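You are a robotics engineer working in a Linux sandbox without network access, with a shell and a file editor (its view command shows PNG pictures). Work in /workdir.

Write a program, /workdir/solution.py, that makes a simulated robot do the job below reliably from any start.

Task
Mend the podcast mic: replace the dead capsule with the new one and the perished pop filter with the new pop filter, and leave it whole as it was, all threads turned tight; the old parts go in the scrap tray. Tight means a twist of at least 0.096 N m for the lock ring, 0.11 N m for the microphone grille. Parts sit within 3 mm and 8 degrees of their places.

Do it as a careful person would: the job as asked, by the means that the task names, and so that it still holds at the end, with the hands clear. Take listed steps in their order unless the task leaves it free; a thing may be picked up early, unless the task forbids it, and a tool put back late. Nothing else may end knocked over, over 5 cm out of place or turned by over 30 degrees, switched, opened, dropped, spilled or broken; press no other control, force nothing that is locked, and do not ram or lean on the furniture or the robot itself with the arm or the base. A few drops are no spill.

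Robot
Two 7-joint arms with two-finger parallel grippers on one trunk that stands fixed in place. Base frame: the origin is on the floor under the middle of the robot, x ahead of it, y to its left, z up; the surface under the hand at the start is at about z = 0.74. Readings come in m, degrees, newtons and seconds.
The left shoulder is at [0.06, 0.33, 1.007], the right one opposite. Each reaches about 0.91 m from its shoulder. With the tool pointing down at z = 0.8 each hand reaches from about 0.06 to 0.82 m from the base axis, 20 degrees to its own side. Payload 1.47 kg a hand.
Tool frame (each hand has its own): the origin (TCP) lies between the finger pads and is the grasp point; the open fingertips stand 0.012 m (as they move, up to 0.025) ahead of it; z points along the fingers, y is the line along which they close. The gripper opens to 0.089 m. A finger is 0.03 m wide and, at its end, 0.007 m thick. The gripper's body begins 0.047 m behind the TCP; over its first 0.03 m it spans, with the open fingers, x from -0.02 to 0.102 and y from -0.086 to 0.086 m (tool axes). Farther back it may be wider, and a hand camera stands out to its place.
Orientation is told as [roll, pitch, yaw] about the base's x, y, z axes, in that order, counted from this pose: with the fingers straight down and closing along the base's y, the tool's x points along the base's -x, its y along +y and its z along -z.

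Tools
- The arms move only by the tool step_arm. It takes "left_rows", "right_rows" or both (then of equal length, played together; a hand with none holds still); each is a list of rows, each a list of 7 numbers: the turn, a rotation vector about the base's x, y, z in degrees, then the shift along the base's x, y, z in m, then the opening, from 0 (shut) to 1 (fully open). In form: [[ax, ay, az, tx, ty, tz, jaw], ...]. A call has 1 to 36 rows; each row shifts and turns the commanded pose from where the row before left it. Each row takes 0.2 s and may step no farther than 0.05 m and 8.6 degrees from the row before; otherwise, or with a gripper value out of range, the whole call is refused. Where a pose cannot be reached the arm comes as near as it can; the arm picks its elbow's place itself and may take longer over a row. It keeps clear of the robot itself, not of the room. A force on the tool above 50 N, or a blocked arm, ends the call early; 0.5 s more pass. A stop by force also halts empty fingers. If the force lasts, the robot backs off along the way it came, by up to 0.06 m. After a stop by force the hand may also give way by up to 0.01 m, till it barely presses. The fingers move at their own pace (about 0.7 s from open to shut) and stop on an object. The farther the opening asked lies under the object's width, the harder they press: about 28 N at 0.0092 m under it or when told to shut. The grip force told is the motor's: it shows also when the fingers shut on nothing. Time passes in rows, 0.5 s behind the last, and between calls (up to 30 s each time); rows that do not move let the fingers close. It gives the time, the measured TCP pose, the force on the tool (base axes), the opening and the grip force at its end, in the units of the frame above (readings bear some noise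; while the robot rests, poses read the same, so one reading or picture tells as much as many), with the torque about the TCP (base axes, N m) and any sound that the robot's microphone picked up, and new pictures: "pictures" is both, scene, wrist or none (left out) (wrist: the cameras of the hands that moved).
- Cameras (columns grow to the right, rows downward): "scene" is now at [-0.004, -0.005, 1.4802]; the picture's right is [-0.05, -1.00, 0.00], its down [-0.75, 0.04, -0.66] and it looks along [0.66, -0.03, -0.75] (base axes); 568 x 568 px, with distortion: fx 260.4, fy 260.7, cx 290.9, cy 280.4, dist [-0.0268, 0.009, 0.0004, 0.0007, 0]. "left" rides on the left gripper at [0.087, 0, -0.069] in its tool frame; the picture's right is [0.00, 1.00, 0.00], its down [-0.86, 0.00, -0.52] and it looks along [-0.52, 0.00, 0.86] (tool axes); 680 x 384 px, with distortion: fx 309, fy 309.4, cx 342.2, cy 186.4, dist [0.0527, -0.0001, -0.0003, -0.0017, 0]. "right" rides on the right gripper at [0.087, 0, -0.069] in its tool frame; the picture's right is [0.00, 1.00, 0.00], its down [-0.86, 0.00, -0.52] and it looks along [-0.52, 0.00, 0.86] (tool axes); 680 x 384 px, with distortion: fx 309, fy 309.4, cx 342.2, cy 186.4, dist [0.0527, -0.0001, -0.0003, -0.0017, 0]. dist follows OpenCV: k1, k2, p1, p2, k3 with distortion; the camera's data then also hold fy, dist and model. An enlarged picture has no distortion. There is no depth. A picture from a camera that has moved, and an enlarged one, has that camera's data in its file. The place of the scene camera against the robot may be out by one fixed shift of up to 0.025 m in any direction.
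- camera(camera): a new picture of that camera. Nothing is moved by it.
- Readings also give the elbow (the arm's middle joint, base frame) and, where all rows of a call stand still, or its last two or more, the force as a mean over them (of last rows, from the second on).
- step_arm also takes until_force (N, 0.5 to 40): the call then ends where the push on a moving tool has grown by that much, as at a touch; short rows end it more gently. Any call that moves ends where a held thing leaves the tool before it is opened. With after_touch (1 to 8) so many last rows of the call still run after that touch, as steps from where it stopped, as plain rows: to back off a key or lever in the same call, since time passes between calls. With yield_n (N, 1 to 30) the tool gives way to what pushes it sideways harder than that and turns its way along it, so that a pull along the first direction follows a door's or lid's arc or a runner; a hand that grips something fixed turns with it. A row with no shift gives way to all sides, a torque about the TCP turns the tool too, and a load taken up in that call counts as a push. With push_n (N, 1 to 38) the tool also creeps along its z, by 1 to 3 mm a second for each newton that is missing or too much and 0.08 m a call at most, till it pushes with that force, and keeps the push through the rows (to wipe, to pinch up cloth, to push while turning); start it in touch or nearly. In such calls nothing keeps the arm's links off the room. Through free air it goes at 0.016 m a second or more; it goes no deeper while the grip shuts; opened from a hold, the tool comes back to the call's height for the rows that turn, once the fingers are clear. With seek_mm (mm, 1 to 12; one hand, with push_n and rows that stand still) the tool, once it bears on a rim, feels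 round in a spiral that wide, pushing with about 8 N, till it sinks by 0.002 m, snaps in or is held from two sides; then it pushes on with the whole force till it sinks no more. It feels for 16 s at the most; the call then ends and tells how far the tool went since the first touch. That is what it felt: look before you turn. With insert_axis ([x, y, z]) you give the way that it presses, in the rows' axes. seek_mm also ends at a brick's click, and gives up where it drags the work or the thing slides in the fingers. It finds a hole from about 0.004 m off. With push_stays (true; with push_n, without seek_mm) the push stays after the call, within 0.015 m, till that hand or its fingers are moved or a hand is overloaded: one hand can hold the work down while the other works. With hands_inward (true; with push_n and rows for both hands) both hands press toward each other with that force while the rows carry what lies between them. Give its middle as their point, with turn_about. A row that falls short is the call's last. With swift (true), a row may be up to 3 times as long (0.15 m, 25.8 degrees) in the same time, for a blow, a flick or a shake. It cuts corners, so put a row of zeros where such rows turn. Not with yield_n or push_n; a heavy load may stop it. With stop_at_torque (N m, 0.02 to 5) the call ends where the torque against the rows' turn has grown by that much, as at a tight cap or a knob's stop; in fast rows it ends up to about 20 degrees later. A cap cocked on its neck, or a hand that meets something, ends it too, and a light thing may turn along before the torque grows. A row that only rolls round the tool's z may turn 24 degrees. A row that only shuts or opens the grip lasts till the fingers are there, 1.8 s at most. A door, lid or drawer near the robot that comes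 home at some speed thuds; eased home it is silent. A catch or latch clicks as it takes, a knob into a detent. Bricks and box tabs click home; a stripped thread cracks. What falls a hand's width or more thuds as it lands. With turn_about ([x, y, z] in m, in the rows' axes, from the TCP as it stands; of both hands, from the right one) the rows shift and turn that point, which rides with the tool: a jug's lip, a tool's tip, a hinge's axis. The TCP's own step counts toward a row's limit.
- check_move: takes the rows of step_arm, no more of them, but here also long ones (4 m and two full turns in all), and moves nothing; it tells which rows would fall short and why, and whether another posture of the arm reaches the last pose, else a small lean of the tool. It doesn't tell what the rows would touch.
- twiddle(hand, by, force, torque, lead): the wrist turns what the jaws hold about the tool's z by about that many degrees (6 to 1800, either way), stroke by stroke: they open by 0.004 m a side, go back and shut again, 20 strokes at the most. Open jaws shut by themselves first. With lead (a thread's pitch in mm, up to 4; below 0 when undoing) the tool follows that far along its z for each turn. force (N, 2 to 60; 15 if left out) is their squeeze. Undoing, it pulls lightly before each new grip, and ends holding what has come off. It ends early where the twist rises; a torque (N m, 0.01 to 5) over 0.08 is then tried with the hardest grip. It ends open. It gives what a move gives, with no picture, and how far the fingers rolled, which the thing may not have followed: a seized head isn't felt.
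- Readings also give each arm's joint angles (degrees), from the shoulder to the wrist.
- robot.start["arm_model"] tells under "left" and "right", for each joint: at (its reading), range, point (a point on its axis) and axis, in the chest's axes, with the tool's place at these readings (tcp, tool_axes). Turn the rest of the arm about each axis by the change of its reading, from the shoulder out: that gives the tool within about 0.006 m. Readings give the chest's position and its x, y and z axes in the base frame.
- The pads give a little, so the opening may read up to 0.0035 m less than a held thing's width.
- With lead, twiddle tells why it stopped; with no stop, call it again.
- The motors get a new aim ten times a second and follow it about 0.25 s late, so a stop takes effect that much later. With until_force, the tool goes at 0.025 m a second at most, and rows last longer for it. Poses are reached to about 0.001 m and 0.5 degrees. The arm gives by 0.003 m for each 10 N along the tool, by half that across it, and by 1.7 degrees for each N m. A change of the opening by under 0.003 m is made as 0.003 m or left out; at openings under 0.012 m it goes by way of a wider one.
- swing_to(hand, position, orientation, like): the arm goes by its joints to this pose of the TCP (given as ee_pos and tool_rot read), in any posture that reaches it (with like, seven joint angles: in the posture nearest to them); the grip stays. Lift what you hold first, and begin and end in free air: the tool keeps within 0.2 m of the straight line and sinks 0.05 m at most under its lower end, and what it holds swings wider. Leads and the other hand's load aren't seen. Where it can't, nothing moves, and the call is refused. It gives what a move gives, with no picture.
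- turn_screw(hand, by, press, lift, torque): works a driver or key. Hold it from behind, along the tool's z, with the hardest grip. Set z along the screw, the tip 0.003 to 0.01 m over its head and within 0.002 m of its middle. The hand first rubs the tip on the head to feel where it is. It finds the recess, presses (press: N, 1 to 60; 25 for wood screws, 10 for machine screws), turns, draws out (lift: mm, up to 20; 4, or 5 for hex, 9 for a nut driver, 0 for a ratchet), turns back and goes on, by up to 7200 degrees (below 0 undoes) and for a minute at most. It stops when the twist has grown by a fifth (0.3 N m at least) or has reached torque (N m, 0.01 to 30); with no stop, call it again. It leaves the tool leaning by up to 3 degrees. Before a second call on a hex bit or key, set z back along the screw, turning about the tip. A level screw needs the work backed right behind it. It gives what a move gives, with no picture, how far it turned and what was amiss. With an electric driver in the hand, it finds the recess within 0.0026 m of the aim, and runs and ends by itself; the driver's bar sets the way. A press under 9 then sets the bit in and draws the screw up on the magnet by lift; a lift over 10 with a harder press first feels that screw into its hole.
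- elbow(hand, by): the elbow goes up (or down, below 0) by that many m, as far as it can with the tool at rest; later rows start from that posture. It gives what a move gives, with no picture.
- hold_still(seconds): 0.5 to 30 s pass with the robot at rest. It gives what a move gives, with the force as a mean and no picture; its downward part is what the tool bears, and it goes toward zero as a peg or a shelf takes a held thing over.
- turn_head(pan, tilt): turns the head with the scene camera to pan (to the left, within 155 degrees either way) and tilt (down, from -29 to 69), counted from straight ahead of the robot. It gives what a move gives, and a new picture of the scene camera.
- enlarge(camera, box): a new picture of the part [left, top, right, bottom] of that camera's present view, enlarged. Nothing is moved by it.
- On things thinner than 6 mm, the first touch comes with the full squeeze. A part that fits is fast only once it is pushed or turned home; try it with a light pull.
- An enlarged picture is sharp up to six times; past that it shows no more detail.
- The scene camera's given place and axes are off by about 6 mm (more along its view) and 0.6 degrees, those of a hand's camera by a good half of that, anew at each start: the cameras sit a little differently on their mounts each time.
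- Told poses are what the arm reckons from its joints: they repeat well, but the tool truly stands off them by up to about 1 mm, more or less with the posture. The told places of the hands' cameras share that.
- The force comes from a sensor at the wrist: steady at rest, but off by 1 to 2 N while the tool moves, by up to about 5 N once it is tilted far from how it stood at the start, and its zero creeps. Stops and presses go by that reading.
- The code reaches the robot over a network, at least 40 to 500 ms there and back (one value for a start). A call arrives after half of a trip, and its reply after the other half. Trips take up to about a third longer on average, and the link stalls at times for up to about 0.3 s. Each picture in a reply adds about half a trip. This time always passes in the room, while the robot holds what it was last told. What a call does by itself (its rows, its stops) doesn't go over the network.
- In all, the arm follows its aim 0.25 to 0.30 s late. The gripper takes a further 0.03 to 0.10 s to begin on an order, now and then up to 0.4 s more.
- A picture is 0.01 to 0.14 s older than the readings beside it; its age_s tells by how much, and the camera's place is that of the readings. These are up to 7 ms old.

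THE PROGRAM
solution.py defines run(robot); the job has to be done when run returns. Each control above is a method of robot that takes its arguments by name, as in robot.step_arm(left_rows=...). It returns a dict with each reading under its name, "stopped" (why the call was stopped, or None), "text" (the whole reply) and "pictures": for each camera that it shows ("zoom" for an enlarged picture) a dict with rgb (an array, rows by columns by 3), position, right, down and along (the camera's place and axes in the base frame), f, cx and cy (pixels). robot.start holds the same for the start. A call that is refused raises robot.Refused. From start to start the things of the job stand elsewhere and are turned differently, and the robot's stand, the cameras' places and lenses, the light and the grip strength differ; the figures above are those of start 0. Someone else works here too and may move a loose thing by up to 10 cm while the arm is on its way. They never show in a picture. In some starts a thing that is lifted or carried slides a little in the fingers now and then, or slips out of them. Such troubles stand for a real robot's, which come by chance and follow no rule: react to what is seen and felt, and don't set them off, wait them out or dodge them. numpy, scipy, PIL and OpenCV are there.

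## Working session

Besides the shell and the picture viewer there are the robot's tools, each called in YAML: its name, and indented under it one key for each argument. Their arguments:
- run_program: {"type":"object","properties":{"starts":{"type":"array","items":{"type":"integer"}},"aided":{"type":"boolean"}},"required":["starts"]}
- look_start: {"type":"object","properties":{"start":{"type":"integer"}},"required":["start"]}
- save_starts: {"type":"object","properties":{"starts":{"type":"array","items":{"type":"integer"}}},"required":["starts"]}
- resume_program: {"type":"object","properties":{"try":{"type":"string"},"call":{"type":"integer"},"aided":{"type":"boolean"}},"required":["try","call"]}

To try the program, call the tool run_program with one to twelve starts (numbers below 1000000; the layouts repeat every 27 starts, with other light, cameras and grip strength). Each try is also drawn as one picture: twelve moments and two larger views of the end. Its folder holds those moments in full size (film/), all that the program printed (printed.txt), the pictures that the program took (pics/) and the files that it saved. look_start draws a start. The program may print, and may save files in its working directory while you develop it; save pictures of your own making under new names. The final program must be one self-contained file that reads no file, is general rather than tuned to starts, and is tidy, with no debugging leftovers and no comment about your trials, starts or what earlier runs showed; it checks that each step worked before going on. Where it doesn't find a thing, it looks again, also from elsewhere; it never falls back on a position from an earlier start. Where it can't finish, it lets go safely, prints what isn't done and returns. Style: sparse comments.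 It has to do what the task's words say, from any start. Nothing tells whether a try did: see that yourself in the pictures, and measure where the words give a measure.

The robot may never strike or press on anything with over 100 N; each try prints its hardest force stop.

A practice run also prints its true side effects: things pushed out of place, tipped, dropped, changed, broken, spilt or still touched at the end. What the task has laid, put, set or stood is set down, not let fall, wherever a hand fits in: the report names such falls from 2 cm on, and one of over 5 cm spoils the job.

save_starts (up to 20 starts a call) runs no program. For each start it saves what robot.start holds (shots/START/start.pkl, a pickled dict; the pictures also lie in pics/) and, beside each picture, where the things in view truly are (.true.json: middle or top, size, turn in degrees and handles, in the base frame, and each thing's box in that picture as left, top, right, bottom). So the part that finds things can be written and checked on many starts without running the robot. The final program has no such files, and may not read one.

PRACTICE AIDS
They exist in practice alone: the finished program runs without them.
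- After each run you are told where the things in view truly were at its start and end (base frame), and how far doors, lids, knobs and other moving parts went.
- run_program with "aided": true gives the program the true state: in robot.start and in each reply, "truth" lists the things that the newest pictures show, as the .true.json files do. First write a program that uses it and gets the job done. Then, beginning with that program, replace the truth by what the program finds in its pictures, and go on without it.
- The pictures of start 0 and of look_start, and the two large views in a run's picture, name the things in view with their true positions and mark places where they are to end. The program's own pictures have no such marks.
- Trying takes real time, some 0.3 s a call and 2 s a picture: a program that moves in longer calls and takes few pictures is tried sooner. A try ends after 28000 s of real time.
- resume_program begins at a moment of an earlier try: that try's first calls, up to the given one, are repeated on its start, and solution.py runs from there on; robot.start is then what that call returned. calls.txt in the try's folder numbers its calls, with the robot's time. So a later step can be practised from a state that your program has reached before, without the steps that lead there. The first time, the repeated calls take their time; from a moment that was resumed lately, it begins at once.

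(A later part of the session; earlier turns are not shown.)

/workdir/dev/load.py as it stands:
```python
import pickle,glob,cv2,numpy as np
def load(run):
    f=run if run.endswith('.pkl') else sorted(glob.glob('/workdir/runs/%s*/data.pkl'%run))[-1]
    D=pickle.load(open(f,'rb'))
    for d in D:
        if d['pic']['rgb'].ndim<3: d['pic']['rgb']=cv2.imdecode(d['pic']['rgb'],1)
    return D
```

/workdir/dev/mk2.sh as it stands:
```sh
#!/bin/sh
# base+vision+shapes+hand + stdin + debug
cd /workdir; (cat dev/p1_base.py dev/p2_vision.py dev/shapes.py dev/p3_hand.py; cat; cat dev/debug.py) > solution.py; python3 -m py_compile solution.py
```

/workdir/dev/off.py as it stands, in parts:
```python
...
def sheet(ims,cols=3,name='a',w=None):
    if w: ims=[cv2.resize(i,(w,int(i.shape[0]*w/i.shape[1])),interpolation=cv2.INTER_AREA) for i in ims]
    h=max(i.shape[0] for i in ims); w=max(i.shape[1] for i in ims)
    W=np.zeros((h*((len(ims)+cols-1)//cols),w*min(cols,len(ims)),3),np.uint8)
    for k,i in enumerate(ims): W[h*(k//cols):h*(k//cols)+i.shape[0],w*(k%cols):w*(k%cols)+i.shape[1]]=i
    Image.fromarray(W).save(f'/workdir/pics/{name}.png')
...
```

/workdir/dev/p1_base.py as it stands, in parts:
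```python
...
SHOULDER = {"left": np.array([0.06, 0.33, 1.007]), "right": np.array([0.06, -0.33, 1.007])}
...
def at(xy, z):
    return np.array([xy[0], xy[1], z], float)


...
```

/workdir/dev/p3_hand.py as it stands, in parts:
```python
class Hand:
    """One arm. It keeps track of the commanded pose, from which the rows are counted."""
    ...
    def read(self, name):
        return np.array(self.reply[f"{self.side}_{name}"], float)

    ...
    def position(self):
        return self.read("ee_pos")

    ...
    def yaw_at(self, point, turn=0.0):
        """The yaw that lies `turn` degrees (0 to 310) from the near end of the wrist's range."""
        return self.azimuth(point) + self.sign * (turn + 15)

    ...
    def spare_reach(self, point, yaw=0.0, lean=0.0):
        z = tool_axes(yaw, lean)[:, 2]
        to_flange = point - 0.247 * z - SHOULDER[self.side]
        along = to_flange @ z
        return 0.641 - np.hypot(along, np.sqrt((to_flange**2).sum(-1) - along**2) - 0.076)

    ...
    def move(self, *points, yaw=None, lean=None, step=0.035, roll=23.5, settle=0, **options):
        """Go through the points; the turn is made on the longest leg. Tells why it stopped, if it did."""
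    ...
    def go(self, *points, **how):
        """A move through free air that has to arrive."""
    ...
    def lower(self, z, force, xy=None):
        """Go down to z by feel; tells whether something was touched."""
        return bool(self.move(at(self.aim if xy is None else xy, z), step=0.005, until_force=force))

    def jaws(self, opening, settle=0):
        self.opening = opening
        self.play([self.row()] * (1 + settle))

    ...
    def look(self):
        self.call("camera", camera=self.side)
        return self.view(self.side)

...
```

```bash
cd /workdir; cat > dev/lg.sh <<'E'
#!/bin/sh
# lg.sh RUN [from] [to] : compact log lines of calls from..to (with notes)
f=$(ls -d /workdir/runs/$1*/ | tail -1)log.txt
awk -v a=${2:-0} -v b=${3:-99999} '/^[0-9]/{n=$1} n>=a&&n<=b' $f | sed -e 's/step_arm/arm/; s/ turn\[-\?0.0,-\?0.0,-\?0.0\]//; s/ shift\[-\?0.0,-\?0.0,-\?0.0\]//; s/<attempt<_attempt//; s/<g</</g; s/<g</</g; s/<g$//; s/stopped in row/row/' | cut -c1-${W:-260}
E
chmod +x dev/lg.sh; grep '^#' runs/030_start1/log.txt | cut -c1-250 | head -40
```

```text
# ==== STEP get_ready t 0.0 call 3
# SURVEY mic [0.633, 0.096] tray (np.float64(0.00688736095504785), array([0.53258145, 0.33667195]), array([-0.33633639,  0.94174191])) [('new capsule', array([ 0.789, -0.132,  0.746])), ('new pop filter', array([ 0.534, -0.21 ,  0.746]))] [array([-0.
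# CALIB right [1.1803, 2.3013, -4.2965, -2.9251, 2.8495, -0.0661] [0.6188, 0.0989] true [0.619, 0.098, 0.795] yaw -51.0 q0.97 d[-11.3, 0.8, -4.1] t0.0 | q0.93 d[-16.1, 0.2, -4.0] t0.0 | q0.95 d[-16.7, 4.5, -4.3] t0.0 | share 0.95 apart [-0.1  0.3]
# CALIB left [3.7071, -1.5594, 2.319, -0.0642, -8.0668, 0.6336] [0.6189, 0.0981] true [0.619, 0.098, 0.795] yaw -51.0 q0.93 d[2.8, 0.8, 1.8] t0.0 | q0.94 d[-1.1, 1.8, 2.1] t0.0 | q0.95 d[-2.3, -1.7, 1.7] t0.0 | share 0.94 apart [-0.2 -0.4]
# ==== STEP take_off foam windshield t 50.4 call 32
# MIC [0.619, 0.0982] true [0.619, 0.098, 0.795] yaw -51.0 q0.92 d[0.2, 0.3, 0.0] t0.0
# ONMIC foam windshield 0.0066 err[-0.0, 1.2, -54.5] tilt1 q0.55 d[0.0, 0.0, 3.6] t0.0 | col[0.33000001311302185, -0.9200000166893005, -0.9200000166893005] n204 True
# INSPECT foam windshield True held [-0.0, 0.0, 42.3] err[-0.0, 0.8, -3.1] tilt1 q0.56 d[0.0, -0.0, -10.3] t0.5 | col[0.3400000035762787, -0.5199999809265137, -1.0199999809265137] n152 True
# INSPECT foam windshield True held [-0.0, 0.0, 42.3] err[-1.3, 1.0, -2.5] tilt1 q0.41 d[-0.2, 0.0, 4.0] t0.3 | col[0.3400000035762787, -0.5400000214576721, -0.8999999761581421] n157 True
# SIGHT foam windshield True [0.4814, 0.0812, 0.74] err[0.4, 0.2, 0.5] tilt0 q0.97 d[0.9, 0.1, 0.0] t0.0 | col[0.3400000035762787, -1.059999942779541, -0.44999998807907104] n208 True
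# ==== STEP take_off grille t 81.1 call 51
# MIC [0.616, 0.1006] true [0.616, 0.1, 0.795] yaw -48.0 q0.94 d[-3.2, 2.5, 0.0] t0.0 | q0.92 d[0.5, -0.1, 0.0] t0.0
# ONMIC grille -0.0017 err[-0.0, 0.6, -74.5] tilt0 q0.59 d[0.0, 0.0, -4.7] t0.0 | col[0.10000000149011612, -0.019999999552965164, -0.7099999785423279] n219 True
# MIC [0.6162, 0.1] true [0.616, 0.1, 0.795] yaw -48.0 q0.90 d[0.2, -0.6, 0.0] t0.0
# INSPECT grille True held [-0.0, 0.0, 51.4] err[-11.9, 26.3, 26.2] tilt21 q0.54 d[-0.2, 0.3, -0.4] t1.1 | col[0.10999999940395355, 0.009999999776482582, -0.5099999904632568] n157 True
# INSPECT grille True held [-0.0, 0.0, 49.1] err[-118.1, 118.3, 51.6] tilt21 q0.28 d[0.1, 0.0, 6.4] t0.4 | col[0.009999999776482582, -0.0, -0.23999999463558197] n144 True
# SIGHT grille False [0.5104, 0.1918, 0.74] err[-117.6, 117.8, -105.5] tilt21 q0.26 d[-1.3, -2.4, 0.0] t0.0
# SIGHT grille False [0.699, -0.024, 0.74] err[71.0, -98.0, -105.5] tilt21 q0.00 d[0.0, 0.0, 0.0] t0.0
# SIGHT grille False [0.606, 0.048, 0.74] err[-22.0, -26.0, -105.5] tilt21 q0.28 d[-16.9, 2.6, 0.0] t0.0
# SIGHT grille False [0.687, 0.165, 0.74] err[59.0, 91.0, -105.5] tilt21 q0.00 d[0.0, 0.0, 0.0] t0.0
# SIGHT grille True [0.7468, 0.0395, 0.74] err[118.8, -34.5, -105.5] tilt21 q0.71 d[14.8, 6.5, 0.0] t0.0 | col[0.10000000149011612, 0.019999999552965164, -0.5099999904632568] n218 True
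# ==== STEP take_off perished pop filter t 228.0 call 126
# MIC [0.6204, 0.0767] true [0.62, 0.076, 0.795] yaw 35.0 q0.23 d[6.1, -4.8, 0.0] t0.0 | q0.52 d[4.6, -21.9, 0.0] t0.0 | q0.89 d[-0.4, -1.4, 0.0] t0.0
# MIC [0.6203, 0.0767] true [0.62, 0.076, 0.795] yaw 35.0 q0.88 d[-0.1, -0.1, 0.0] t0.0
# MIC [0.6203, 0.0766] true [0.62, 0.076, 0.795] yaw 35.0 q0.88 d[-0.1, -0.1, 0.0] t0.0
# MIC [0.6204, 0.0766] true [0.62, 0.076, 0.795] yaw 35.0 q0.88 d[0.2, -0.1, 0.0] t0.0
# MIC [0.6203, 0.0766] true [0.62, 0.076, 0.795] yaw 35.0 q0.89 d[-0.2, 0.0, 0.0] t0.0
# MIC [0.6203, 0.0765] true [0.62, 0.076, 0.795] yaw 35.0 q0.88 d[-0.0, -0.2, 0.0] t0.0
```

```bash
cd /workdir; dev/lg.sh 030 52 95
```

```text
52 85.9 arm L n7 turn[0.0,0.0,-1.9] shift[139.1,17.2,0.0] jaw0.0624 -> p[0.6196,0.0985,0.9296] r[0.0,0.2,-7.3] F[-0.3,0.0,0.1] M[0.01,-0.05,-0.01] gap0.062 g0.2 j[9,29,17,85,-9,68,-159] @move<go<fly<travel<go_over_mic
53 85.9 enlarge L box=[165,24,521,225] pic22 @zoom<go_over_mic<pull_off<take_off<attempt
54 88.0 arm L n3 turn[-0.0,-0.0,0.1] shift[-3.4,2.5,0.1] jaw0.0624 -> p[0.6159,0.1006,0.9299] r[0.0,0.1,-7.3] F[-0.3,-0.5,-0.5] M[0.09,-0.06,0.01] gap0.062 g0.1 j[9,28,18,86,-9,67,-160] @move<go<fly<travel<go_over_mic
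55 88.0 enlarge L box=[166,24,521,225] pic23 @zoom<go_over_mic<pull_off<take_off<attempt
# MIC [0.616, 0.1006] true [0.616, 0.1, 0.795] yaw -48.0 q0.94 d[-3.2, 2.5, 0.0] t0.0 | q0.92 d[0.5, -0.1, 0.0] t0.0
56 92.0 arm L n13 shift[0.2,-0.1,-57.0] jaw0.0624 until_force=6 -> p[0.6161,0.1006,0.8727] r[0.0,0.1,-7.3] F[0.0,0.0,0.1] M[-0.01,-0.01,0.0] gap0.062 g0.0 j[9,32,17,91,-10,59,-159] @move<lower<pull_off<take_off
57 93.3 arm L n1 jaw0.0560 -> p[0.6161,0.1006,0.8728] r[0.0,0.1,-7.3] F[0.0,0.1,0.1] M[-0.01,-0.02,0.01] gap0.056 g0.0 j[9,32,17,91,-10,59,-159] @jaws<regrip<unscrew<pull_off<take_off<attempt
58 94.3 arm L n1 jaw0.0560 -> p[0.6161,0.1006,0.8728] r[0.0,0.1,-7.3] F[0.1,0.1,0.1] M[-0.02,-0.01,0.0] gap0.056 g0.0 j[9,32,17,91,-10,59,-159] @move<go<regrip<unscrew<pull_off<take_off
59 96.0 arm L n1 jaw0.0390 -> p[0.6161,0.1006,0.8729] r[0.0,0.1,-7.3] F[0.0,0.1,0.2] M[-0.02,-0.02,0.01] gap0.0456 g19.6 j[9,32,17,91,-10,59,-159] @jaws<close_on<regrip<unscrew<pull_off<take_off
60 99.6 arm L n14 turn[-0.0,-0.0,305.0] shift[0.0,0.0,0.8] jaw0.0390 -> p[0.6159,0.1006,0.8734] r[-0.1,0.0,-62.1] F[-0.7,0.2,-0.1] M[0.04,-0.05,0.01] gap0.0448 g18.2 j[50,36,-36,90,23,62,126] @move<twist<unscrew<pull_off<take_off<attempt
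61 100.8 arm L n1 jaw0.0560 -> p[0.6159,0.1005,0.8735] r[-0.1,0.0,-62.2] F[-0.4,-0.1,-0.1] M[0.03,-0.06,0.0] gap0.0564 g0.1 j[50,36,-36,90,23,62,126] @jaws<regrip<unscrew<pull_off<take_off<attempt
62 104.3 arm L n13 turn[0.0,0.0,-305.0] jaw0.0560 -> p[0.6162,0.1003,0.8744] r[0.2,-0.1,-7.4] F[0.1,0.1,-0.1] M[-0.02,0.0,0.0] gap0.0564 g0.0 j[8,32,18,91,-11,59,-158] @move<go<regrip<unscrew<pull_off<take_off
63 105.5 arm L n1 jaw0.0390 -> p[0.6165,0.1007,0.8742] r[0.2,-0.2,-7.3] F[2.3,-0.3,0.1] M[0.01,-0.08,0.02] gap0.0456 g19.5 j[10,31,16,91,-10,59,-159] @jaws<close_on<regrip<unscrew<pull_off<take_off
64 109.2 arm L n14 turn[-0.0,0.0,305.0] shift[0.0,0.1,0.8] jaw0.0390 -> p[0.616,0.1002,0.8749] r[0.0,-0.3,-62.4] F[0.3,-2.3,-0.3] M[-0.06,-0.04,0.02] gap0.0456 g19.0 j[51,36,-36,90,23,62,126] @move<twist<unscrew<pull_off<take_off<attempt
65 110.4 arm L n1 jaw0.0560 -> p[0.6161,0.1008,0.8748] r[0.2,0.2,-62.4] F[-0.2,-0.2,0.0] M[0.03,-0.04,0.0] gap0.0556 g0.1 j[51,36,-37,90,23,62,126] @jaws<regrip<unscrew<pull_off<take_off<attempt
66 113.9 arm L n13 turn[0.0,0.0,-305.0] jaw0.0560 -> p[0.6155,0.1004,0.8747] r[0.1,-0.1,-7.7] F[-0.1,-0.2,-0.4] M[0.02,-0.02,0.01] gap0.0556 g0.1 j[9,31,17,91,-10,59,-159] @move<go<regrip<unscrew<pull_off<take_off
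67 115.1 arm L n1 jaw0.0390 -> p[0.6159,0.1004,0.8748] r[0.1,-0.1,-7.4] F[0.2,-0.2,0.0] M[0.01,0.0,0.01] gap0.0461 g19.7 j[9,31,17,91,-10,59,-158] @jaws<close_on<regrip<unscrew<pull_off<take_off
68 118.8 arm L n14 turn[-0.0,0.0,305.0] shift[0.0,0.0,0.8] jaw0.0390 -> p[0.616,0.1004,0.8754] r[0.0,0.0,-62.4] F[-0.2,-0.6,0.0] M[0.05,0.04,-0.01] gap0.0461 g19.5 j[52,36,-37,90,24,62,126] @move<twist<unscrew<pull_off<take_off<attempt
69 120.0 arm L n1 jaw0.0560 -> p[0.6161,0.1007,0.8755] r[0.0,0.0,-62.4] F[0.2,-0.1,0.0] M[0.02,0.02,0.01] gap0.0564 g0.1 j[52,36,-37,90,24,62,126] @jaws<regrip<unscrew<pull_off<take_off<attempt
70 123.6 arm L n13 turn[0.0,0.0,-305.0] jaw0.0560 -> p[0.6163,0.101,0.8752] r[0.1,0.0,-7.6] F[-0.1,0.2,0.1] M[-0.02,-0.04,0.0] gap0.0564 g0.1 j[10,31,16,91,-10,59,-159] @move<go<regrip<unscrew<pull_off<take_off
71 125.0 arm L n1 jaw0.0390 -> p[0.616,0.1006,0.8754] r[0.1,0.0,-7.5] F[-0.1,-0.1,0.4] M[0.03,-0.03,0.01] gap0.0463 g20.1 j[10,31,16,91,-10,59,-159] @jaws<close_on<regrip<unscrew<pull_off<take_off
72 128.7 arm L n14 turn[-0.0,0.0,305.0] shift[0.0,-0.1,0.8] jaw0.0390 -> p[0.616,0.1005,0.8762] r[0.0,-0.1,-62.5] F[-0.1,-0.1,-0.5] M[0.02,-0.02,0.0] gap0.0463 g19.5 j[51,36,-37,90,23,62,126] @move<twist<unscrew<pull_off<take_off<attempt
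73 130.1 arm L n3 shift[0.0,0.0,6.0] jaw0.0390 until_force=5 -> p[0.616,0.1007,0.8822] r[-0.1,-0.1,-62.5] F[0.0,-0.2,-0.8] M[0.03,0.0,0.0] gap0.0463 g19.4 j[51,35,-37,90,23,63,126] @move<unscrew<pull_off<take_off
74 133.0 arm L n10 shift[0.0,0.0,64.8] jaw0.0390 -> p[0.6157,0.1007,0.9471] r[-0.1,-0.1,-62.5] F[-0.3,0.2,-0.5] M[-0.04,-0.05,0.01] gap0.0463 g19.6 j[51,32,-38,84,20,71,128] @move<go<pull_off<take_off
75 133.0 enlarge L box=[202,101,487,262] pic24 @zoom<seen_on_mic<pull_off<take_off<attempt
# ONMIC grille -0.0017 err[-0.0, 0.6, -74.5] tilt0 q0.59 d[0.0, 0.0, -4.7] t0.0 | col[0.10000000149011612, -0.019999999552965164, -0.7099999785423279] n219 True
76 135.2 arm L n1 jaw0.0583 -> p[0.6156,0.1005,0.9469] r[-0.1,-0.1,-62.6] F[-0.3,0.1,-0.1] M[-0.02,-0.05,0.01] gap0.0584 g0.1 j[51,32,-38,84,20,71,128] @jaws<recover
77 136.6 arm L n3 turn[0.1,-0.0,0.0] shift[0.0,0.0,-17.1] jaw0.0583 -> p[0.6159,0.1008,0.9298] r[-0.1,0.0,-62.6] F[-0.3,-0.3,0.2] M[0.04,-0.05,0.01] gap0.0584 g0.0 j[51,32,-38,86,21,69,127] @move<recover
78 140.1 arm L n13 turn[0.0,0.0,-304.9] jaw0.0624 -> p[0.6163,0.1007,0.9297] r[0.3,0.1,-7.4] F[0.1,0.0,0.2] M[0.0,-0.01,0.02] gap0.0624 g0.1 j[13,28,12,86,-6,67,-161] @move<go<fly<travel<go_over_mic
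79 141.6 arm L n3 turn[-0.2,-0.0,0.0] shift[-0.2,-0.1,0.2] jaw0.0624 -> p[0.6157,0.1,0.9299] r[-0.3,0.0,-7.3] F[-0.1,0.3,-0.1] M[-0.04,-0.02,0.02] gap0.0624 g0.0 j[13,28,12,87,-6,66,-162] @move<go<fly<travel<go_over_mic
80 141.6 enlarge L box=[167,24,523,225] pic25 @zoom<go_over_mic<pull_off<take_off<attempt
# MIC [0.6162, 0.1] true [0.616, 0.1, 0.795] yaw -48.0 q0.90 d[0.2, -0.6, 0.0] t0.0
81 145.6 arm L n13 turn[0.1,-0.0,-0.0] shift[0.3,-0.3,-56.9] jaw0.0624 until_force=6 -> p[0.616,0.1002,0.873] r[-0.2,0.1,-7.3] F[-0.2,-0.1,0.6] M[0.02,-0.04,0.01] gap0.0624 g0.1 j[13,31,12,91,-7,59,-161] @move<lower<pull_off<take_off
82 146.9 arm L n1 jaw0.0560 -> p[0.6161,0.1004,0.8733] r[0.0,0.1,-7.3] F[0.2,-0.2,-0.2] M[0.03,0.02,0.01] gap0.0556 g0.0 j[13,31,12,91,-7,59,-161] @jaws<regrip<unscrew<pull_off<take_off<attempt
83 147.9 arm L n1 jaw0.0560 -> p[0.6162,0.1005,0.8734] r[0.0,0.1,-7.3] F[0.0,-0.2,-0.3] M[0.03,0.0,0.01] gap0.0556 g0.0 j[13,31,12,91,-7,59,-161] @move<go<regrip<unscrew<pull_off<take_off
84 149.2 arm L n1 jaw0.0390 -> p[0.6162,0.1005,0.8734] r[0.0,0.1,-7.3] F[0.2,-0.1,-0.1] M[0.02,0.02,0.02] gap0.0463 g20.2 j[13,31,12,91,-7,59,-161] @jaws<close_on<regrip<unscrew<pull_off<take_off
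85 152.9 arm L n14 turn[-0.0,-0.0,305.0] shift[0.0,-0.2,0.8] jaw0.0390 -> p[0.6162,0.0993,0.874] r[0.1,-0.2,-63.0] F[0.0,-1.4,0.0] M[-0.02,-0.02,-0.24] gap0.0461 g19.9 j[55,38,-43,90,28,63,123] @move<twist<unscrew<pull_off<take_off<attempt
86 154.1 arm L n1 jaw0.0560 -> p[0.6162,0.1004,0.874] r[0.1,-0.2,-62.5] F[-0.1,0.1,-0.2] M[-0.01,-0.02,0.01] gap0.0564 g0.0 j[55,38,-43,90,28,63,123] @jaws<regrip<unscrew<pull_off<take_off<attempt
87 157.6 arm L n13 turn[0.0,0.0,-305.0] jaw0.0560 -> p[0.6166,0.099,0.8749] r[0.1,-0.1,-7.8] F[0.0,-0.2,0.1] M[0.04,-0.02,0.02] gap0.0564 g0.0 j[13,31,12,91,-8,59,-161] @move<go<regrip<unscrew<pull_off<take_off
88 158.8 arm L n1 jaw0.0390 -> p[0.6162,0.1006,0.8746] r[0.2,-0.1,-7.6] F[-0.2,0.5,0.0] M[0.05,-0.05,0.0] gap0.0456 g19.0 j[13,31,12,91,-8,59,-160] @jaws<close_on<regrip<unscrew<pull_off<take_off
89 163.3 arm L n14 turn[-0.0,0.0,305.0] shift[-0.1,0.3,0.8] jaw0.0390 -> p[0.6158,0.0994,0.8749] r[-0.1,-0.1,-62.7] F[-2.2,-2.8,0.3] M[-0.02,-0.11,-0.13] gap0.0461 g18.4 j[56,38,-43,90,28,63,123] @move<twist<unscrew<pull_off<take_off<attempt
90 165.4 arm L n1 jaw0.0560 -> p[0.6162,0.1002,0.8748] r[-0.1,-0.1,-62.2] F[-0.5,-0.2,0.0] M[0.04,-0.07,0.01] gap0.056 g0.0 j[56,38,-43,90,28,63,123] @jaws<regrip<unscrew<pull_off<take_off<attempt
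91 168.8 arm L n13 turn[0.0,0.0,-305.0] jaw0.0560 -> p[0.6158,0.0997,0.8752] r[0.1,-0.2,-7.9] F[-0.1,-0.1,0.0] M[0.01,-0.01,0.01] gap0.056 g0.1 j[13,31,12,91,-7,59,-161] @move<go<regrip<unscrew<pull_off<take_off
92 170.1 arm L n1 jaw0.0390 -> p[0.616,0.1004,0.8753] r[0.1,0.2,-7.6] F[0.2,0.0,0.0] M[0.05,-0.02,-0.02] gap0.0452 g19.4 j[13,31,12,91,-7,59,-161] @jaws<close_on<regrip<unscrew<pull_off<take_off
93 174.2 arm L n14 turn[-0.0,0.0,305.0] shift[0.1,0.0,0.8] jaw0.0390 -> p[0.6173,0.1009,0.8765] r[0.1,0.0,-62.4] F[2.1,1.5,2.0] M[-0.01,-0.03,-0.14] gap0.0463 g22.6 j[54,38,-42,90,27,63,124] @move<twist<unscrew<pull_off<take_off<attempt
94 175.5 arm L n1 jaw0.0560 -> p[0.6161,0.0999,0.8751] r[0.1,0.0,-62.4] F[0.1,-0.2,0.0] M[0.04,-0.01,0.01] gap0.0564 g0.0 j[55,38,-42,90,27,63,124] @jaws<regrip<unscrew<pull_off<take_off<attempt
95 178.9 arm L n13 turn[0.0,0.0,-305.0] jaw0.0560 -> p[0.6158,0.1002,0.8756] r[0.2,0.0,-7.6] F[-0.6,0.0,-0.1] M[0.01,-0.09,0.03] gap0.0564 g0.0 j[14,31,11,91,-6,59,-161] @move<go<regrip<unscrew<pull_off<take_off
```

```bash
cd /workdir; W=215 dev/lg.sh 030 3 51 | grep -v '^#'; cd dev; python3 - <<'E'
from off import *
D=load('030')
ims=[cv2.putText(np.clip(d['pic']['rgb']*1.5,0,255).astype(np.uint8),'%d %s'%(i,d['tag'][:40]),(4,16),0,0.6,(255,255,0),1) for i,d in enumerate(D) if i in (13,14,15,17,18,19,21,23,24)]
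sheet(ims,3,w=480)
E
```

```text
3 3.3 arm L n8 turn[0.1,0.0,0.0] shift[22.5,-128.2,-77.9] jaw0.0890 -> p[0.3995,0.1404,1.03] r[0.0,0.1,0.0] F[-0.3,0.0,0.1] M[0.0,-0.05,0.0] gap0.0888 g0.0 j[82,-25,-44,124,-18,76,-135] @move<go<survey<get_ready<att
4 3.3 camera L pic5 @look<survey<get_ready
5 6.8 arm L n10 shift[0.2,239.8,0.0] jaw0.0890 -> p[0.3996,0.3802,1.03] r[-0.1,0.0,0.0] F[-0.2,0.3,0.2] M[-0.03,-0.05,0.01] gap0.0888 g0.1 j[63,-50,-50,129,-36,89,-153] @move<go<survey<get_ready<attempt
6 6.8 camera L pic6 @look<survey<get_ready
7 9.4 arm R n5 turn[-0.1,0.0,0.0] shift[22.7,-36.5,-44.9] jaw0.0890 -> p[0.4002,-0.1403,1.0301] r[0.1,0.0,-0.1] F[-0.1,-0.3,0.1] M[0.04,-0.01,-0.01] gap0.0888 g0.0 j[51,-18,-19,124,-6,73,-145] @move<go<survey<get_re
8 9.4 camera R pic7 @look<survey<get_ready
9 12.7 arm R n10 shift[-0.1,-239.9,0.0] jaw0.0890 -> p[0.4001,-0.3805,1.0301] r[0.1,-0.1,0.0] F[0.0,-0.2,0.1] M[0.03,-0.01,0.0] gap0.0888 g0.1 j[38,-34,-36,131,-20,78,-169] @move<go<survey<get_ready<attempt
10 12.7 camera R pic8 @look<survey<get_ready
11 15.0 elbow R by=0.3 -> p[0.4002,-0.3801,1.03] r[0.1,-0.1,-0.1] F[0.1,0.0,0.1] M[0.01,0.01,0.0] gap0.0888 g0.1 j[32,-32,-32,131,-17,77,-172] EXTRA {'right hand out of reach,approached as far as the arm can': 'row 
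12 19.4 arm R n17 turn[-0.1,0.1,21.7] shift[210.3,459.4,-75.0] jaw0.0890 -> p[0.6098,0.0795,0.9549] r[0.0,0.0,21.9] F[-0.2,0.2,0.6] M[-0.03,-0.05,0.01] gap0.0888 g0.1 j[42,52,-15,42,12,87,-169] @move<go<fly<travel<c
13 19.4 enlarge R box=[134,39,569,285] pic9 @zoom<calibrate<get_ready
14 21.7 arm R n4 turn[0.0,0.0,-90.0] jaw0.0890 -> p[0.6103,0.0794,0.9549] r[-0.1,0.1,-68.3] F[-0.1,-0.2,0.1] M[0.05,-0.02,-0.01] gap0.0888 g0.0 j[46,54,-24,41,19,88,-81] @move<go<fly<travel<calibrate
15 23.2 arm R n3 turn[-0.0,-0.1,-0.0] shift[0.4,-0.1,0.1] jaw0.0890 -> p[0.6101,0.0795,0.9549] r[-0.1,0.1,-68.2] F[-0.2,-0.1,-0.1] M[0.02,-0.03,0.0] gap0.0888 g0.0 j[46,54,-24,41,19,88,-81] @move<go<fly<travel<calib
16 23.2 enlarge R box=[146,0,614,264] pic10 @zoom<calibrate<get_ready
17 25.9 arm R n5 turn[-0.0,-0.0,-90.0] jaw0.0890 -> p[0.6105,0.0791,0.955] r[-0.3,-0.1,-158.3] F[0.1,-0.1,-0.6] M[0.01,0.01,0.01] gap0.0888 g0.1 j[50,56,-37,40,30,90,5] @move<go<fly<travel<calibrate
18 27.4 arm R n3 turn[-0.1,-0.0,-0.0] shift[0.1,0.0,0.0] jaw0.0890 -> p[0.6104,0.0788,0.9555] r[-0.2,0.0,-158.3] F[-0.1,-0.3,-0.2] M[0.04,-0.01,0.0] gap0.0888 g0.0 j[50,56,-37,40,30,90,5] @move<go<fly<travel<calibra
19 27.4 enlarge R box=[89,0,578,276] pic11 @zoom<calibrate<get_ready
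20 32.0 arm R n10 turn[-0.0,-0.0,188.4] jaw0.0890 -> p[0.6105,0.0793,0.9554] r[0.2,0.0,30.3] F[-0.7,0.0,0.3] M[0.04,-0.08,0.02] gap0.0888 g0.2 j[39,52,-7,41,6,87,-176] @move<go<fly<rest<travel<calibrate
21 36.3 arm R n17 turn[-0.0,-0.0,-45.0] shift[-210.5,-459.2,74.9] jaw0.0890 -> p[0.4001,-0.3802,1.0296] r[-0.1,-0.1,-15.1] F[-0.2,0.0,-0.4] M[0.02,-0.04,0.0] gap0.0888 g0.0 j[22,-30,-24,132,-12,76,-161] @move<go<fly
22 37.9 elbow L by=0.3 -> p[0.4,0.3795,1.0299] r[0.0,0.0,0.0] F[0.3,-0.2,-0.2] M[0.04,0.04,0.01] gap0.0888 g0.0 j[31,-32,-31,131,-16,77,-172] EXTRA {'left hand out of reach,approached as far as the arm can': 'row 1'
23 41.1 arm L n12 turn[0.0,0.0,-7.5] shift[218.8,-280.6,-74.9] jaw0.0890 -> p[0.6188,0.0992,0.9545] r[0.2,0.0,-7.4] F[0.0,-0.2,-0.1] M[0.03,0.0,0.01] gap0.0888 g0.0 j[39,29,-22,82,11,71,-172] @move<go<fly<travel<cal
24 41.1 enlarge L box=[110,2,571,262] pic12 @zoom<calibrate<get_ready
25 43.5 arm L n5 turn[-0.2,0.0,90.0] jaw0.0890 -> p[0.6189,0.0992,0.9556] r[-0.1,0.2,82.8] F[-0.3,-0.1,-0.1] M[0.02,-0.05,0.0] gap0.0888 g0.2 j[51,32,-39,82,21,73,-87] @move<go<fly<travel<calibrate
26 44.9 arm L n3 turn[0.1,0.0,-0.0] shift[0.0,-0.2,0.0] jaw0.0890 -> p[0.6186,0.099,0.9557] r[-0.2,0.2,82.5] F[-0.3,0.1,-0.3] M[-0.01,-0.05,0.01] gap0.0888 g0.0 j[51,32,-39,82,21,73,-87] @move<go<fly<travel<calibrat
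27 44.9 enlarge L box=[112,2,571,261] pic13 @zoom<calibrate<get_ready
28 47.2 arm L n5 turn[0.1,0.1,90.0] jaw0.0890 -> p[0.6185,0.099,0.9555] r[0.0,-0.2,172.7] F[-0.1,-0.2,-0.1] M[0.05,-0.03,0.01] gap0.0888 g0.0 j[60,38,-55,81,31,77,-3] @move<go<fly<travel<calibrate
29 49.0 elbow L by=0.3 -> p[0.6185,0.0992,0.9556] r[-0.1,-0.2,172.5] F[-0.1,0.4,0.1] M[-0.05,-0.02,0.01] gap0.0888 g0.0 j[32,28,-13,82,6,71,11] EXTRA {'left hand out of reach,approached as far as the arm can': 'row 
30 50.4 arm L n3 turn[-0.1,-0.2,0.0] shift[0.3,-0.3,-0.6] jaw0.0890 -> p[0.6195,0.0992,0.9549] r[0.0,-0.2,172.5] F[0.0,0.3,-0.1] M[-0.04,0.0,0.0] gap0.0888 g0.1 j[32,28,-13,82,6,71,11] @move<go<fly<travel<calibrate
31 50.4 enlarge L box=[112,2,572,262] pic14 @zoom<calibrate<get_ready
32 54.7 arm L n9 turn[-0.0,-0.2,-180.0] jaw0.0738 -> p[0.6194,0.099,0.955] r[0.1,0.2,-7.7] F[-0.4,0.0,-0.3] M[0.01,-0.07,0.02] gap0.0741 g0.0 j[10,28,17,82,-8,71,-160] @move<go<fly<travel<go_over_mic
33 56.2 arm L n3 turn[-0.1,-0.1,-0.1] shift[-0.5,-1.0,-15.0] jaw0.0738 -> p[0.6185,0.0977,0.9398] r[0.0,0.2,-7.4] F[-0.2,-0.5,-0.3] M[0.07,-0.03,0.01] gap0.0741 g0.0 j[10,29,17,84,-9,69,-160] @move<go<fly<travel<go_
34 56.2 enlarge L box=[172,25,516,219] pic15 @zoom<go_over_mic<pull_off<take_off<attempt
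35 60.7 arm L n15 turn[-0.0,-0.1,-0.0] shift[0.2,0.3,-65.9] jaw0.0738 until_force=6 -> p[0.6188,0.0977,0.8739] r[0.0,0.2,-7.4] F[-0.3,0.0,-0.1] M[0.0,-0.05,0.01] gap0.0741 g0.0 j[9,32,17,90,-10,60,-159] @move<lower<
36 62.4 arm L n1 jaw0.0500 -> p[0.6188,0.0983,0.8739] r[0.1,0.2,-7.4] F[-1.6,2.5,0.7] M[-0.03,-0.04,-0.04] gap0.0545 g11.9 j[9,32,17,90,-10,60,-159] @jaws<close_on<pull_off<take_off
37 65.0 arm L n6 shift[0.0,0.0,30.0] jaw0.0500 -> p[0.6178,0.0981,0.9018] r[0.1,0.3,-7.5] F[-3.4,1.1,-7.6] M[0.06,0.09,-0.03] gap0.0545 g10.6 j[9,30,17,88,-10,64,-159] @move<go<pull_off<take_off
38 66.2 arm L n1 jaw0.0460 -> p[0.6182,0.098,0.9037] r[0.1,0.4,-7.8] F[-4.1,1.5,-6.1] M[0.02,0.1,-0.06] gap0.0545 g24.5 j[9,30,17,87,-10,64,-159] @jaws<pull_off<take_off
39 68.6 arm L n7 turn[-0.1,-0.2,-0.0] shift[0.0,0.0,35.8] jaw0.0460 -> p[0.619,0.0978,0.9397] r[-0.2,-0.2,-7.4] F[-0.7,0.3,-1.4] M[-0.02,-0.11,-0.01] gap0.0468 g3.7 j[9,28,18,84,-9,68,-160] @move<go<pull_off<take_of
40 68.6 enlarge L box=[210,126,482,279] pic16 @zoom<seen_on_mic<pull_off<take_off<attempt
41 68.6 enlarge L box=[51,51,641,384] pic17 @zoom<inspect<pull_off<take_off<attempt
42 71.2 arm L n2 turn[0.2,0.1,0.0] shift[0.0,0.0,8.2] jaw0.0460 -> p[0.6187,0.0981,0.948] r[-0.2,0.0,-7.4] F[-0.4,-0.4,-0.6] M[0.06,-0.07,0.0] gap0.0463 g1.2 j[9,28,18,84,-9,70,-160] @move<go<fly<travel<set_down<par
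43 73.2 arm L n6 turn[0.1,-0.0,1.9] shift[-138.7,-17.0,-0.2] jaw0.0460 -> p[0.4797,0.0809,0.9473] r[0.3,-0.1,-5.6] F[0.2,0.0,-0.1] M[0.0,0.02,0.01] gap0.0463 g1.7 j[9,5,22,115,-3,61,-153] @move<go<fly<travel<set_dow
44 73.2 camera L pic18 @look<set_down<park<take_off<attempt
45 73.2 enlarge L box=[81,84,610,384] pic19 @zoom<inspect<set_down<park
46 76.5 arm L n6 turn[-0.1,0.0,-0.0] shift[0.1,0.0,-150.0] jaw0.0460 -> p[0.48,0.081,0.798] r[0.4,-0.1,-5.6] F[-0.1,-0.4,0.1] M[0.06,-0.02,0.0] gap0.0463 g1.6 j[14,19,18,124,-10,38,-148] @move<go<set_down<park<take_
47 78.4 arm L n5 turn[-0.1,0.0,-0.0] shift[0.0,0.0,-17.1] jaw0.0460 until_force=3 -> p[0.4806,0.0811,0.7806] r[-0.1,-0.1,-5.6] F[0.3,-0.3,0.0] M[0.03,0.03,0.0] gap0.0463 g2.0 j[14,22,17,124,-11,36,-148] @move<lower<
48 79.6 arm L n1 jaw0.0698 -> p[0.4805,0.0813,0.7803] r[-0.1,-0.1,-5.6] F[0.0,-0.2,0.0] M[0.02,0.0,0.01] gap0.07 g0.1 j[14,22,17,124,-11,35,-148] @jaws<set_down<park<take_off<attempt
49 81.1 arm L n3 shift[0.0,0.0,56.5] jaw0.0698 -> p[0.48,0.0811,0.8373] r[-0.1,-0.1,-5.6] F[0.0,-0.6,-0.1] M[0.09,-0.02,0.0] gap0.07 g0.0 j[12,14,20,123,-7,44,-150] @move<go<set_down<park<take_off
50 81.1 enlarge L box=[202,119,488,281] pic20 @zoom<sight<set_down<park
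51 83.7 arm L n4 shift[0.0,0.0,93.0] jaw0.0624 -> p[0.4795,0.081,0.9297] r[-0.1,-0.1,-5.6] F[-0.3,0.2,-0.2] M[-0.03,-0.05,0.01] gap0.062 g0.1 j[10,6,21,117,-2,58,-153] @move<go<fly<travel<go_over_mic
```

View /workdir/pics/a.png

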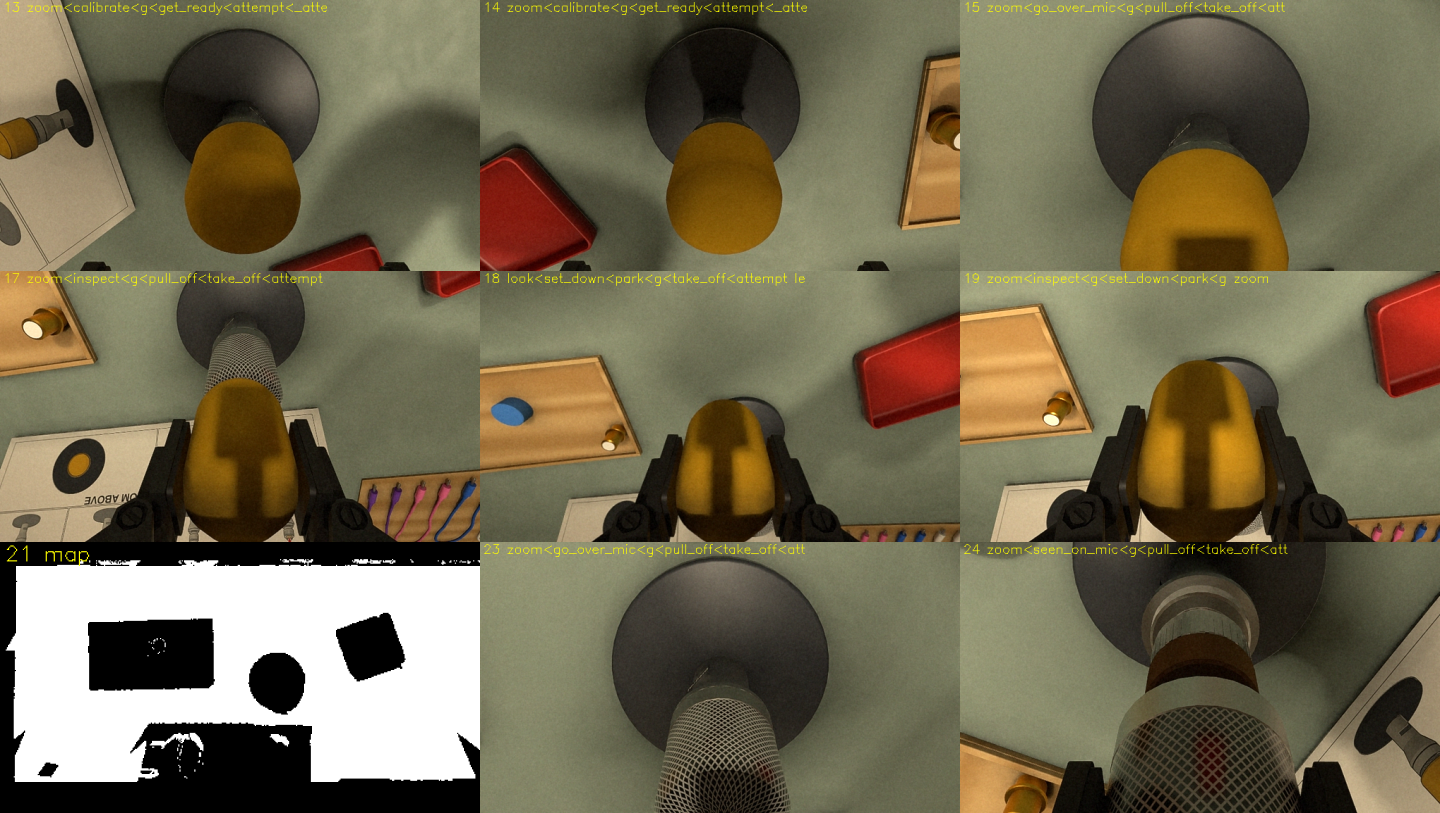

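```bash
cd /workdir; for r in 028_start1 028_start5 027_start7; do echo == $r; cut -c1-220 runs/$r/printed.txt | head -30; done
```

```text
== 028_start1
0.885 0.052 (0.0545, 5.7) [-0.6, -1.0, -0.4, -1.8] 0.0545 5.2 foam z0.882 t0 mic [0.619, 0.098, 0.795] y-51 t0
       foam z0.875 t0 mic [0.619, 0.098, 0.795] y-51 t0
0.885 0.05 (0.054, 11.5) [-2.3, -1.2, -1.1, -2.5] 0.0545 12.9 foam z0.883 t0 mic [0.619, 0.098, 0.795] y-51 t0
       foam z0.875 t0 mic [0.619, 0.098, 0.795] y-51 t0
0.885 0.048 (0.0545, 14.8) [3.7, 0.4, -1.5, -2.7] 0.0545 14.9 foam z0.877 t0 mic [0.619, 0.098, 0.795] y-51 t0
       foam z0.875 t0 mic [0.619, 0.098, 0.795] y-51 t0
0.885 0.044 (0.0545, 24.2) [7.4, 4.8, 2.1, -0.7] 0.0545 23.4 foam z0.875 t0 mic [0.619, 0.098, 0.795] y-51 t0
       foam z0.875 t0 mic [0.619, 0.098, 0.795] y-51 t0
0.905 0.048 (0.0545, 13.9) [-6.4, -4.9, -3.4, -2.1] 0.0547 15.6 foam z0.885 t0 mic [0.619, 0.098, 0.795] y-51 t0
       foam z0.875 t0 mic [0.619, 0.098, 0.795] y-51 t0
0.905 0.04 (0.0545, 24.3) [4.5, 2.4, -1.0, -4.1] 0.0547 25.3 foam z0.877 t0 mic [0.619, 0.098, 0.795] y-51 t0
       foam z0.875 t0 mic [0.619, 0.098, 0.795] y-51 t0
t 82 calls 66 cpu 1
== 028_start5
0.885 0.052 (0.0535, 4.2) [-1.8, -0.6, -0.1, -0.7] 0.0535 4.3 foam z0.882 t0 mic [0.494, 0.044, 0.795] y-131 t0
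       foam z0.875 t0 mic [0.494, 0.044, 0.795] y-131 t0
0.885 0.05 (0.0535, 10.4) [-1.2, -1.8, -2.4, -2.7] 0.0532 11.1 foam z0.883 t0 mic [0.494, 0.044, 0.795] y-131 t0
       foam z0.875 t0 mic [0.494, 0.044, 0.795] y-131 t0
0.885 0.048 (0.0527, 16.3) [4.6, 0.7, -3.2, -3.0] 0.0527 16.9 foam z0.879 t0 mic [0.494, 0.044, 0.795] y-131 t0
       foam z0.875 t0 mic [0.494, 0.044, 0.795] y-131 t0
0.885 0.044 (0.0532, 27.5) [7.5, 3.4, 0.2, -1.9] 0.0527 27.9 foam z0.875 t0 mic [0.494, 0.044, 0.795] y-131 t0
       foam z0.875 t0 mic [0.494, 0.044, 0.795] y-131 t0
0.905 0.048 (0.0527, 16.3) [-4.4, -2.5, -5.7, -6.1] 0.0527 16.9 foam z0.883 t0 mic [0.494, 0.044, 0.795] y-131 t0
       foam z0.875 t0 mic [0.494, 0.044, 0.795] y-131 t0
0.905 0.04 (0.0527, 27.7) [11.2, 8.0, 4.1, 0.3] 0.0525 28.2 foam z0.875 t0 mic [0.494, 0.044, 0.795] y-131 t0
       foam z0.875 t0 mic [0.494, 0.044, 0.795] y-131 t0
t 86 calls 66 cpu 1
== 027_start7
0 free 1.76 gripped 4.01 F 3.8 0.0452 [-0.28  0.96]
45 free 6.29 gripped 7.89 F 6.1 0.0464 [0.49 0.87]
90 free 0.18 gripped 0.69 F 0.3 0.0452 [0.96 0.27]
135 free -1.48 gripped -2.92 F -2.4 0.0464 [ 0.87 -0.49]
180 free -4.69 gripped -6.81 F -3.1 0.0452 [ 0.28 -0.96]
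225 free -3.09 gripped -4.87 F -5.6 0.0464 [-0.49 -0.87]
270 free -2.99 gripped -3.50 F -2.6 0.0452 [-0.96 -0.27]
310 free 0.03 gripped 1.15 F 2.7 0.0464 [-0.91  0.41]
180 free -3.12 gripped -5.21 F -2.7 0.0452 [ 0.28 -0.96]
90 free 1.18 gripped 1.73 F 2.6 0.0452 [0.96 0.27]
0 free 5.01 gripped 6.73 F 3.2 0.0452 [-0.28  0.96]
t 133 calls 82 cpu 1
```

```bash
cd /workdir/dev; ./mk2.sh <<'E'


def run(robot):
    T=robot.truth; m=np.array(T['podcast mic']['centre'][:2])
    h=max((Hand(robot,s) for s in SHOULDER),key=lambda h:h.spare_reach(at(m,0.95)))
    o=Hand(robot,'left' if h.side=='right' else 'right'); o.go([0.36,o.sign*0.4,1.03])
    h.opening=0.075; h.go(at(m,0.955),yaw=h.yaw_at(m,20),settle=1)
    def state():
        h.look(); f=T['foam windshield']; k=T['podcast mic']; return 'foam dz%.0f t%d mic %s y%d t%d'%((f['centre'][2]-.8745)*1000,f['tilt'],k['centre'],k['yaw'],k['tilt'])
    for z,sq in ((0.874,0.0525),(0.874,0.050),(0.885,0.051)):
        state(); m=np.array(T['podcast mic']['centre'][:2])
        h.go(at(m,z),settle=1); f0=h.read('ft_force'); h.jaws(sq); print('==',z,sq,h.gap,h.read('gripper_force'))
        for k in range(9):
            h.move(at(m,z+0.005*(k+1)),step=0.005)
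            print(5*(k+1),'z%.1f'%((h.position[2]-z)*1000),np.round(h.read('ft_force')-f0,1),h.gap,h.read('gripper_force'),state(),h.reply['stopped'])
        h.jaws(0.075); h.go(at(m,0.96)); print('   released',state()); h.jaws(0); h.lower(0.926,6); h.go(at(m,0.95)); h.jaws(0.075); print('   pressed',state())
E
```

```text
(no output)
```

run_program:
  starts: [1]
  aided: true

```text
start 1: the program ran to its end; ended at 103 s after 93 calls; force stops 0; side effects: none; picture: runs/031_start1/film.png
truly, at the start (base frame, m): podcast mic middle [0.619, 0.098, 0.795], turned -51.0 degrees; new capsule middle [0.586, -0.088, 0.765], turned -32.0 degrees; new pop filter middle [0.535, -0.211, 0.755], turned 72.0 degrees; foam windshield middle [0.619, 0.098, 0.875], turned -51.0 degrees; microphone grille middle [0.619, 0.098, 0.86], turned -51.0 degrees; scrap top [0.531, 0.336, 0.744], turned -70.0 degrees; spares board middle [0.559, -0.231, 0.745], turned -89.0 degrees; scrap tray middle [0.531, 0.336, 0.752], turned -70.0 degrees
truly, at the end (base frame, m): podcast mic middle [0.614, 0.095, 0.795], turned -36.0 degrees; new capsule middle [0.586, -0.088, 0.765], turned -32.0 degrees; new pop filter middle [0.535, -0.211, 0.755], turned 72.0 degrees; foam windshield middle [0.614, 0.095, 0.875], turned -39.0 degrees; microphone grille middle [0.614, 0.095, 0.86], turned -36.0 degrees; scrap top [0.531, 0.336, 0.744], turned -70.0 degrees; microphone leaflet middle [0.836, -0.025, 0.873], turned -90.0 degrees; scrap tray middle [0.531, 0.336, 0.752], turned -70.0 degrees; spares board middle [0.559, -0.231, 0.745], turned -89.0 degrees; purple synth plug middle [0.928, 0.278, 0.749], turned -90.0 degrees; purple synth plug middle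 [0.928, 0.315, 0.749], turned -90.0 degrees
8, 0.795] y-51 t0 None
25 z25.0 [ 0.3 -0.2 -4.3] 0.0547 7.3 foam dz24 t1 mic [0.619, 0.098, 0.795] y-51 t0 None
30 z29.9 [-0.3 -0.3 -5.5] 0.0547 7.4 foam dz28 t1 mic [0.619, 0.098, 0.795] y-51 t0 None
35 z34.7 [ 0.  -0.3 -5.5] 0.0545 6.7 foam dz33 t1 mic [0.619, 0.098, 0.795] y-51 t0 None
40 z40.0 [-0.2 -0.2 -4. ] 0.0545 6.9 foam dz38 t1 mic [0.619, 0.098, 0.795] y-51 t0 None
45 z46.8 [ 0.3 -0.2  0.2] 0.0547 3.6 foam dz39 t4 mic [0.619, 0.098, 0.795] y-51 t0 None
   released foam dz0 t0 mic [0.619, 0.098, 0.795] y-51 t0
   pressed foam dz0 t0 mic [0.619, 0.098, 0.795] y-51 t0
== 0.874 0.05 0.0545 11.0
5 z1.3 [ 1.4  2.  -4.6] 0.0545 10.3 foam dz1 t0 mic [0.619, 0.098, 0.795] y-51 t0 None
10 z3.3 [  1.1   2.2 -11.2] 0.0545 10.5 foam dz3 t0 mic [0.619, 0.098, 0.795] y-50 t0 None
15 z21.9 [  0.1   0.4 -16.4] 0.0545 11.0 foam dz9 t1 mic [0.619, 0.098, 0.797] y-46 t1 None
20 z23.1 [ -3.4   1.7 -10. ] 0.054 9.1 foam dz9 t1 mic [0.618, 0.098, 0.796] y-45 t1 None
25 z25.3 [ -1.6   0.8 -13.7] 0.054 9.8 foam dz12 t0 mic [0.618, 0.097, 0.795] y-44 t0 None
30 z29.3 [ -0.3  -0.5 -17.2] 0.0545 10.2 foam dz15 t0 mic [0.618, 0.097, 0.795] y-43 t0 None
35 z35.6 [ -1.8  -0.9 -14.2] 0.054 9.5 foam dz21 t1 mic [0.618, 0.097, 0.795] y-42 t0 None
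40 z39.8 [ -1.9  -0.6 -14.7] 0.054 10.1 foam dz25 t1 mic [0.618, 0.097, 0.795] y-42 t0 None
45 z45.6 [ -1.   -1.1 -15. ] 0.0536 9.0 foam dz29 t1 mic [0.618, 0.097, 0.795] y-41 t0 None
   released foam dz0 t0 mic [0.618, 0.096, 0.795] y-40 t0
   pressed foam dz0 t0 mic [0.618, 0.096, 0.795] y-40 t0
== 0.885 0.051 0.0532 5.6
5 z1.7 [ 1.7  2.  -6.3] 0.0536 6.6 foam dz1 t0 mic [0.618, 0.096, 0.795] y-40 t0 None
10 z4.3 [ 2.3  2.5 -9. ] 0.054 7.0 foam dz4 t0 mic [0.618, 0.096, 0.795] y-40 t0 None
15 z14.2 [-1.7  3.3 -9.3] 0.0536 7.0 foam dz12 t1 mic [0.616, 0.096, 0.796] y-38 t1 None
20 z21.3 [-2.8  2.8 -7.2] 0.0532 5.8 foam dz17 t1 mic [0.616, 0.096, 0.796] y-38 t1 None
25 z24.6 [-2.   3.  -9.5] 0.0536 6.3 foam dz20 t1 mic [0.616, 0.096, 0.795] y-38 t0 None
30 z30.3 [-2.1  3.1 -9.9] 0.0532 6.3 foam dz24 t1 mic [0.615, 0.095, 0.796] y-37 t1 None
35 z36.2 [-2.3  2.7 -8.3] 0.0532 5.6 foam dz27 t1 mic [0.615, 0.095, 0.796] y-37 t0 None
40 z41.3 [-3.4  2.4 -7.5] 0.0532 5.0 foam dz31 t1 mic [0.615, 0.095, 0.795] y-36 t0 None
45 z46.4 [-3.4  2.3 -8.1] 0.0528 5.5 foam dz35 t1 mic [0.615, 0.094, 0.795] y-36 t0 None
   released foam dz0 t0 mic [0.614, 0.095, 0.795] y-36 t0
   pressed foam dz0 t0 mic [0.614, 0.095, 0.795] y-36 t0
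t 102 calls 94 cpu 2
```

```bash
cd /workdir; head -8 runs/031_start1/printed.txt; cd dev; python3 - <<'E'
from off import *
D=load('031')
ims=[cv2.putText(np.clip(d['pic']['rgb'][:,170:520]*1.6,0,255).astype(np.uint8),'%d z%.3f'%(i,d['pos'][2]),(4,16),0,0.6,(255,255,0),1) for i,d in enumerate(D) if i in (6,9,13,14,19,21,24,26)]
sheet(ims,4)
E
```

```text
== 0.874 0.0525 0.0545 7.1
5 z5.9 [ 0.6 -0.2 -4.3] 0.0545 6.5 foam dz5 t0 mic [0.619, 0.098, 0.795] y-51 t0 None
10 z9.4 [-0.9  0.3 -3.6] 0.0545 6.4 foam dz9 t0 mic [0.619, 0.098, 0.795] y-51 t0 None
15 z15.1 [ 1.1 -0.7 -6.7] 0.0547 7.5 foam dz14 t1 mic [0.619, 0.098, 0.795] y-51 t0 None
20 z20.2 [ 0.3 -0.4 -3.9] 0.0545 6.3 foam dz19 t1 mic [0.619, 0.098, 0.795] y-51 t0 None
25 z25.0 [ 0.3 -0.2 -4.3] 0.0547 7.3 foam dz24 t1 mic [0.619, 0.098, 0.795] y-51 t0 None
30 z29.9 [-0.3 -0.3 -5.5] 0.0547 7.4 foam dz28 t1 mic [0.619, 0.098, 0.795] y-51 t0 None
35 z34.7 [ 0.  -0.3 -5.5] 0.0545 6.7 foam dz33 t1 mic [0.619, 0.098, 0.795] y-51 t0 None
```

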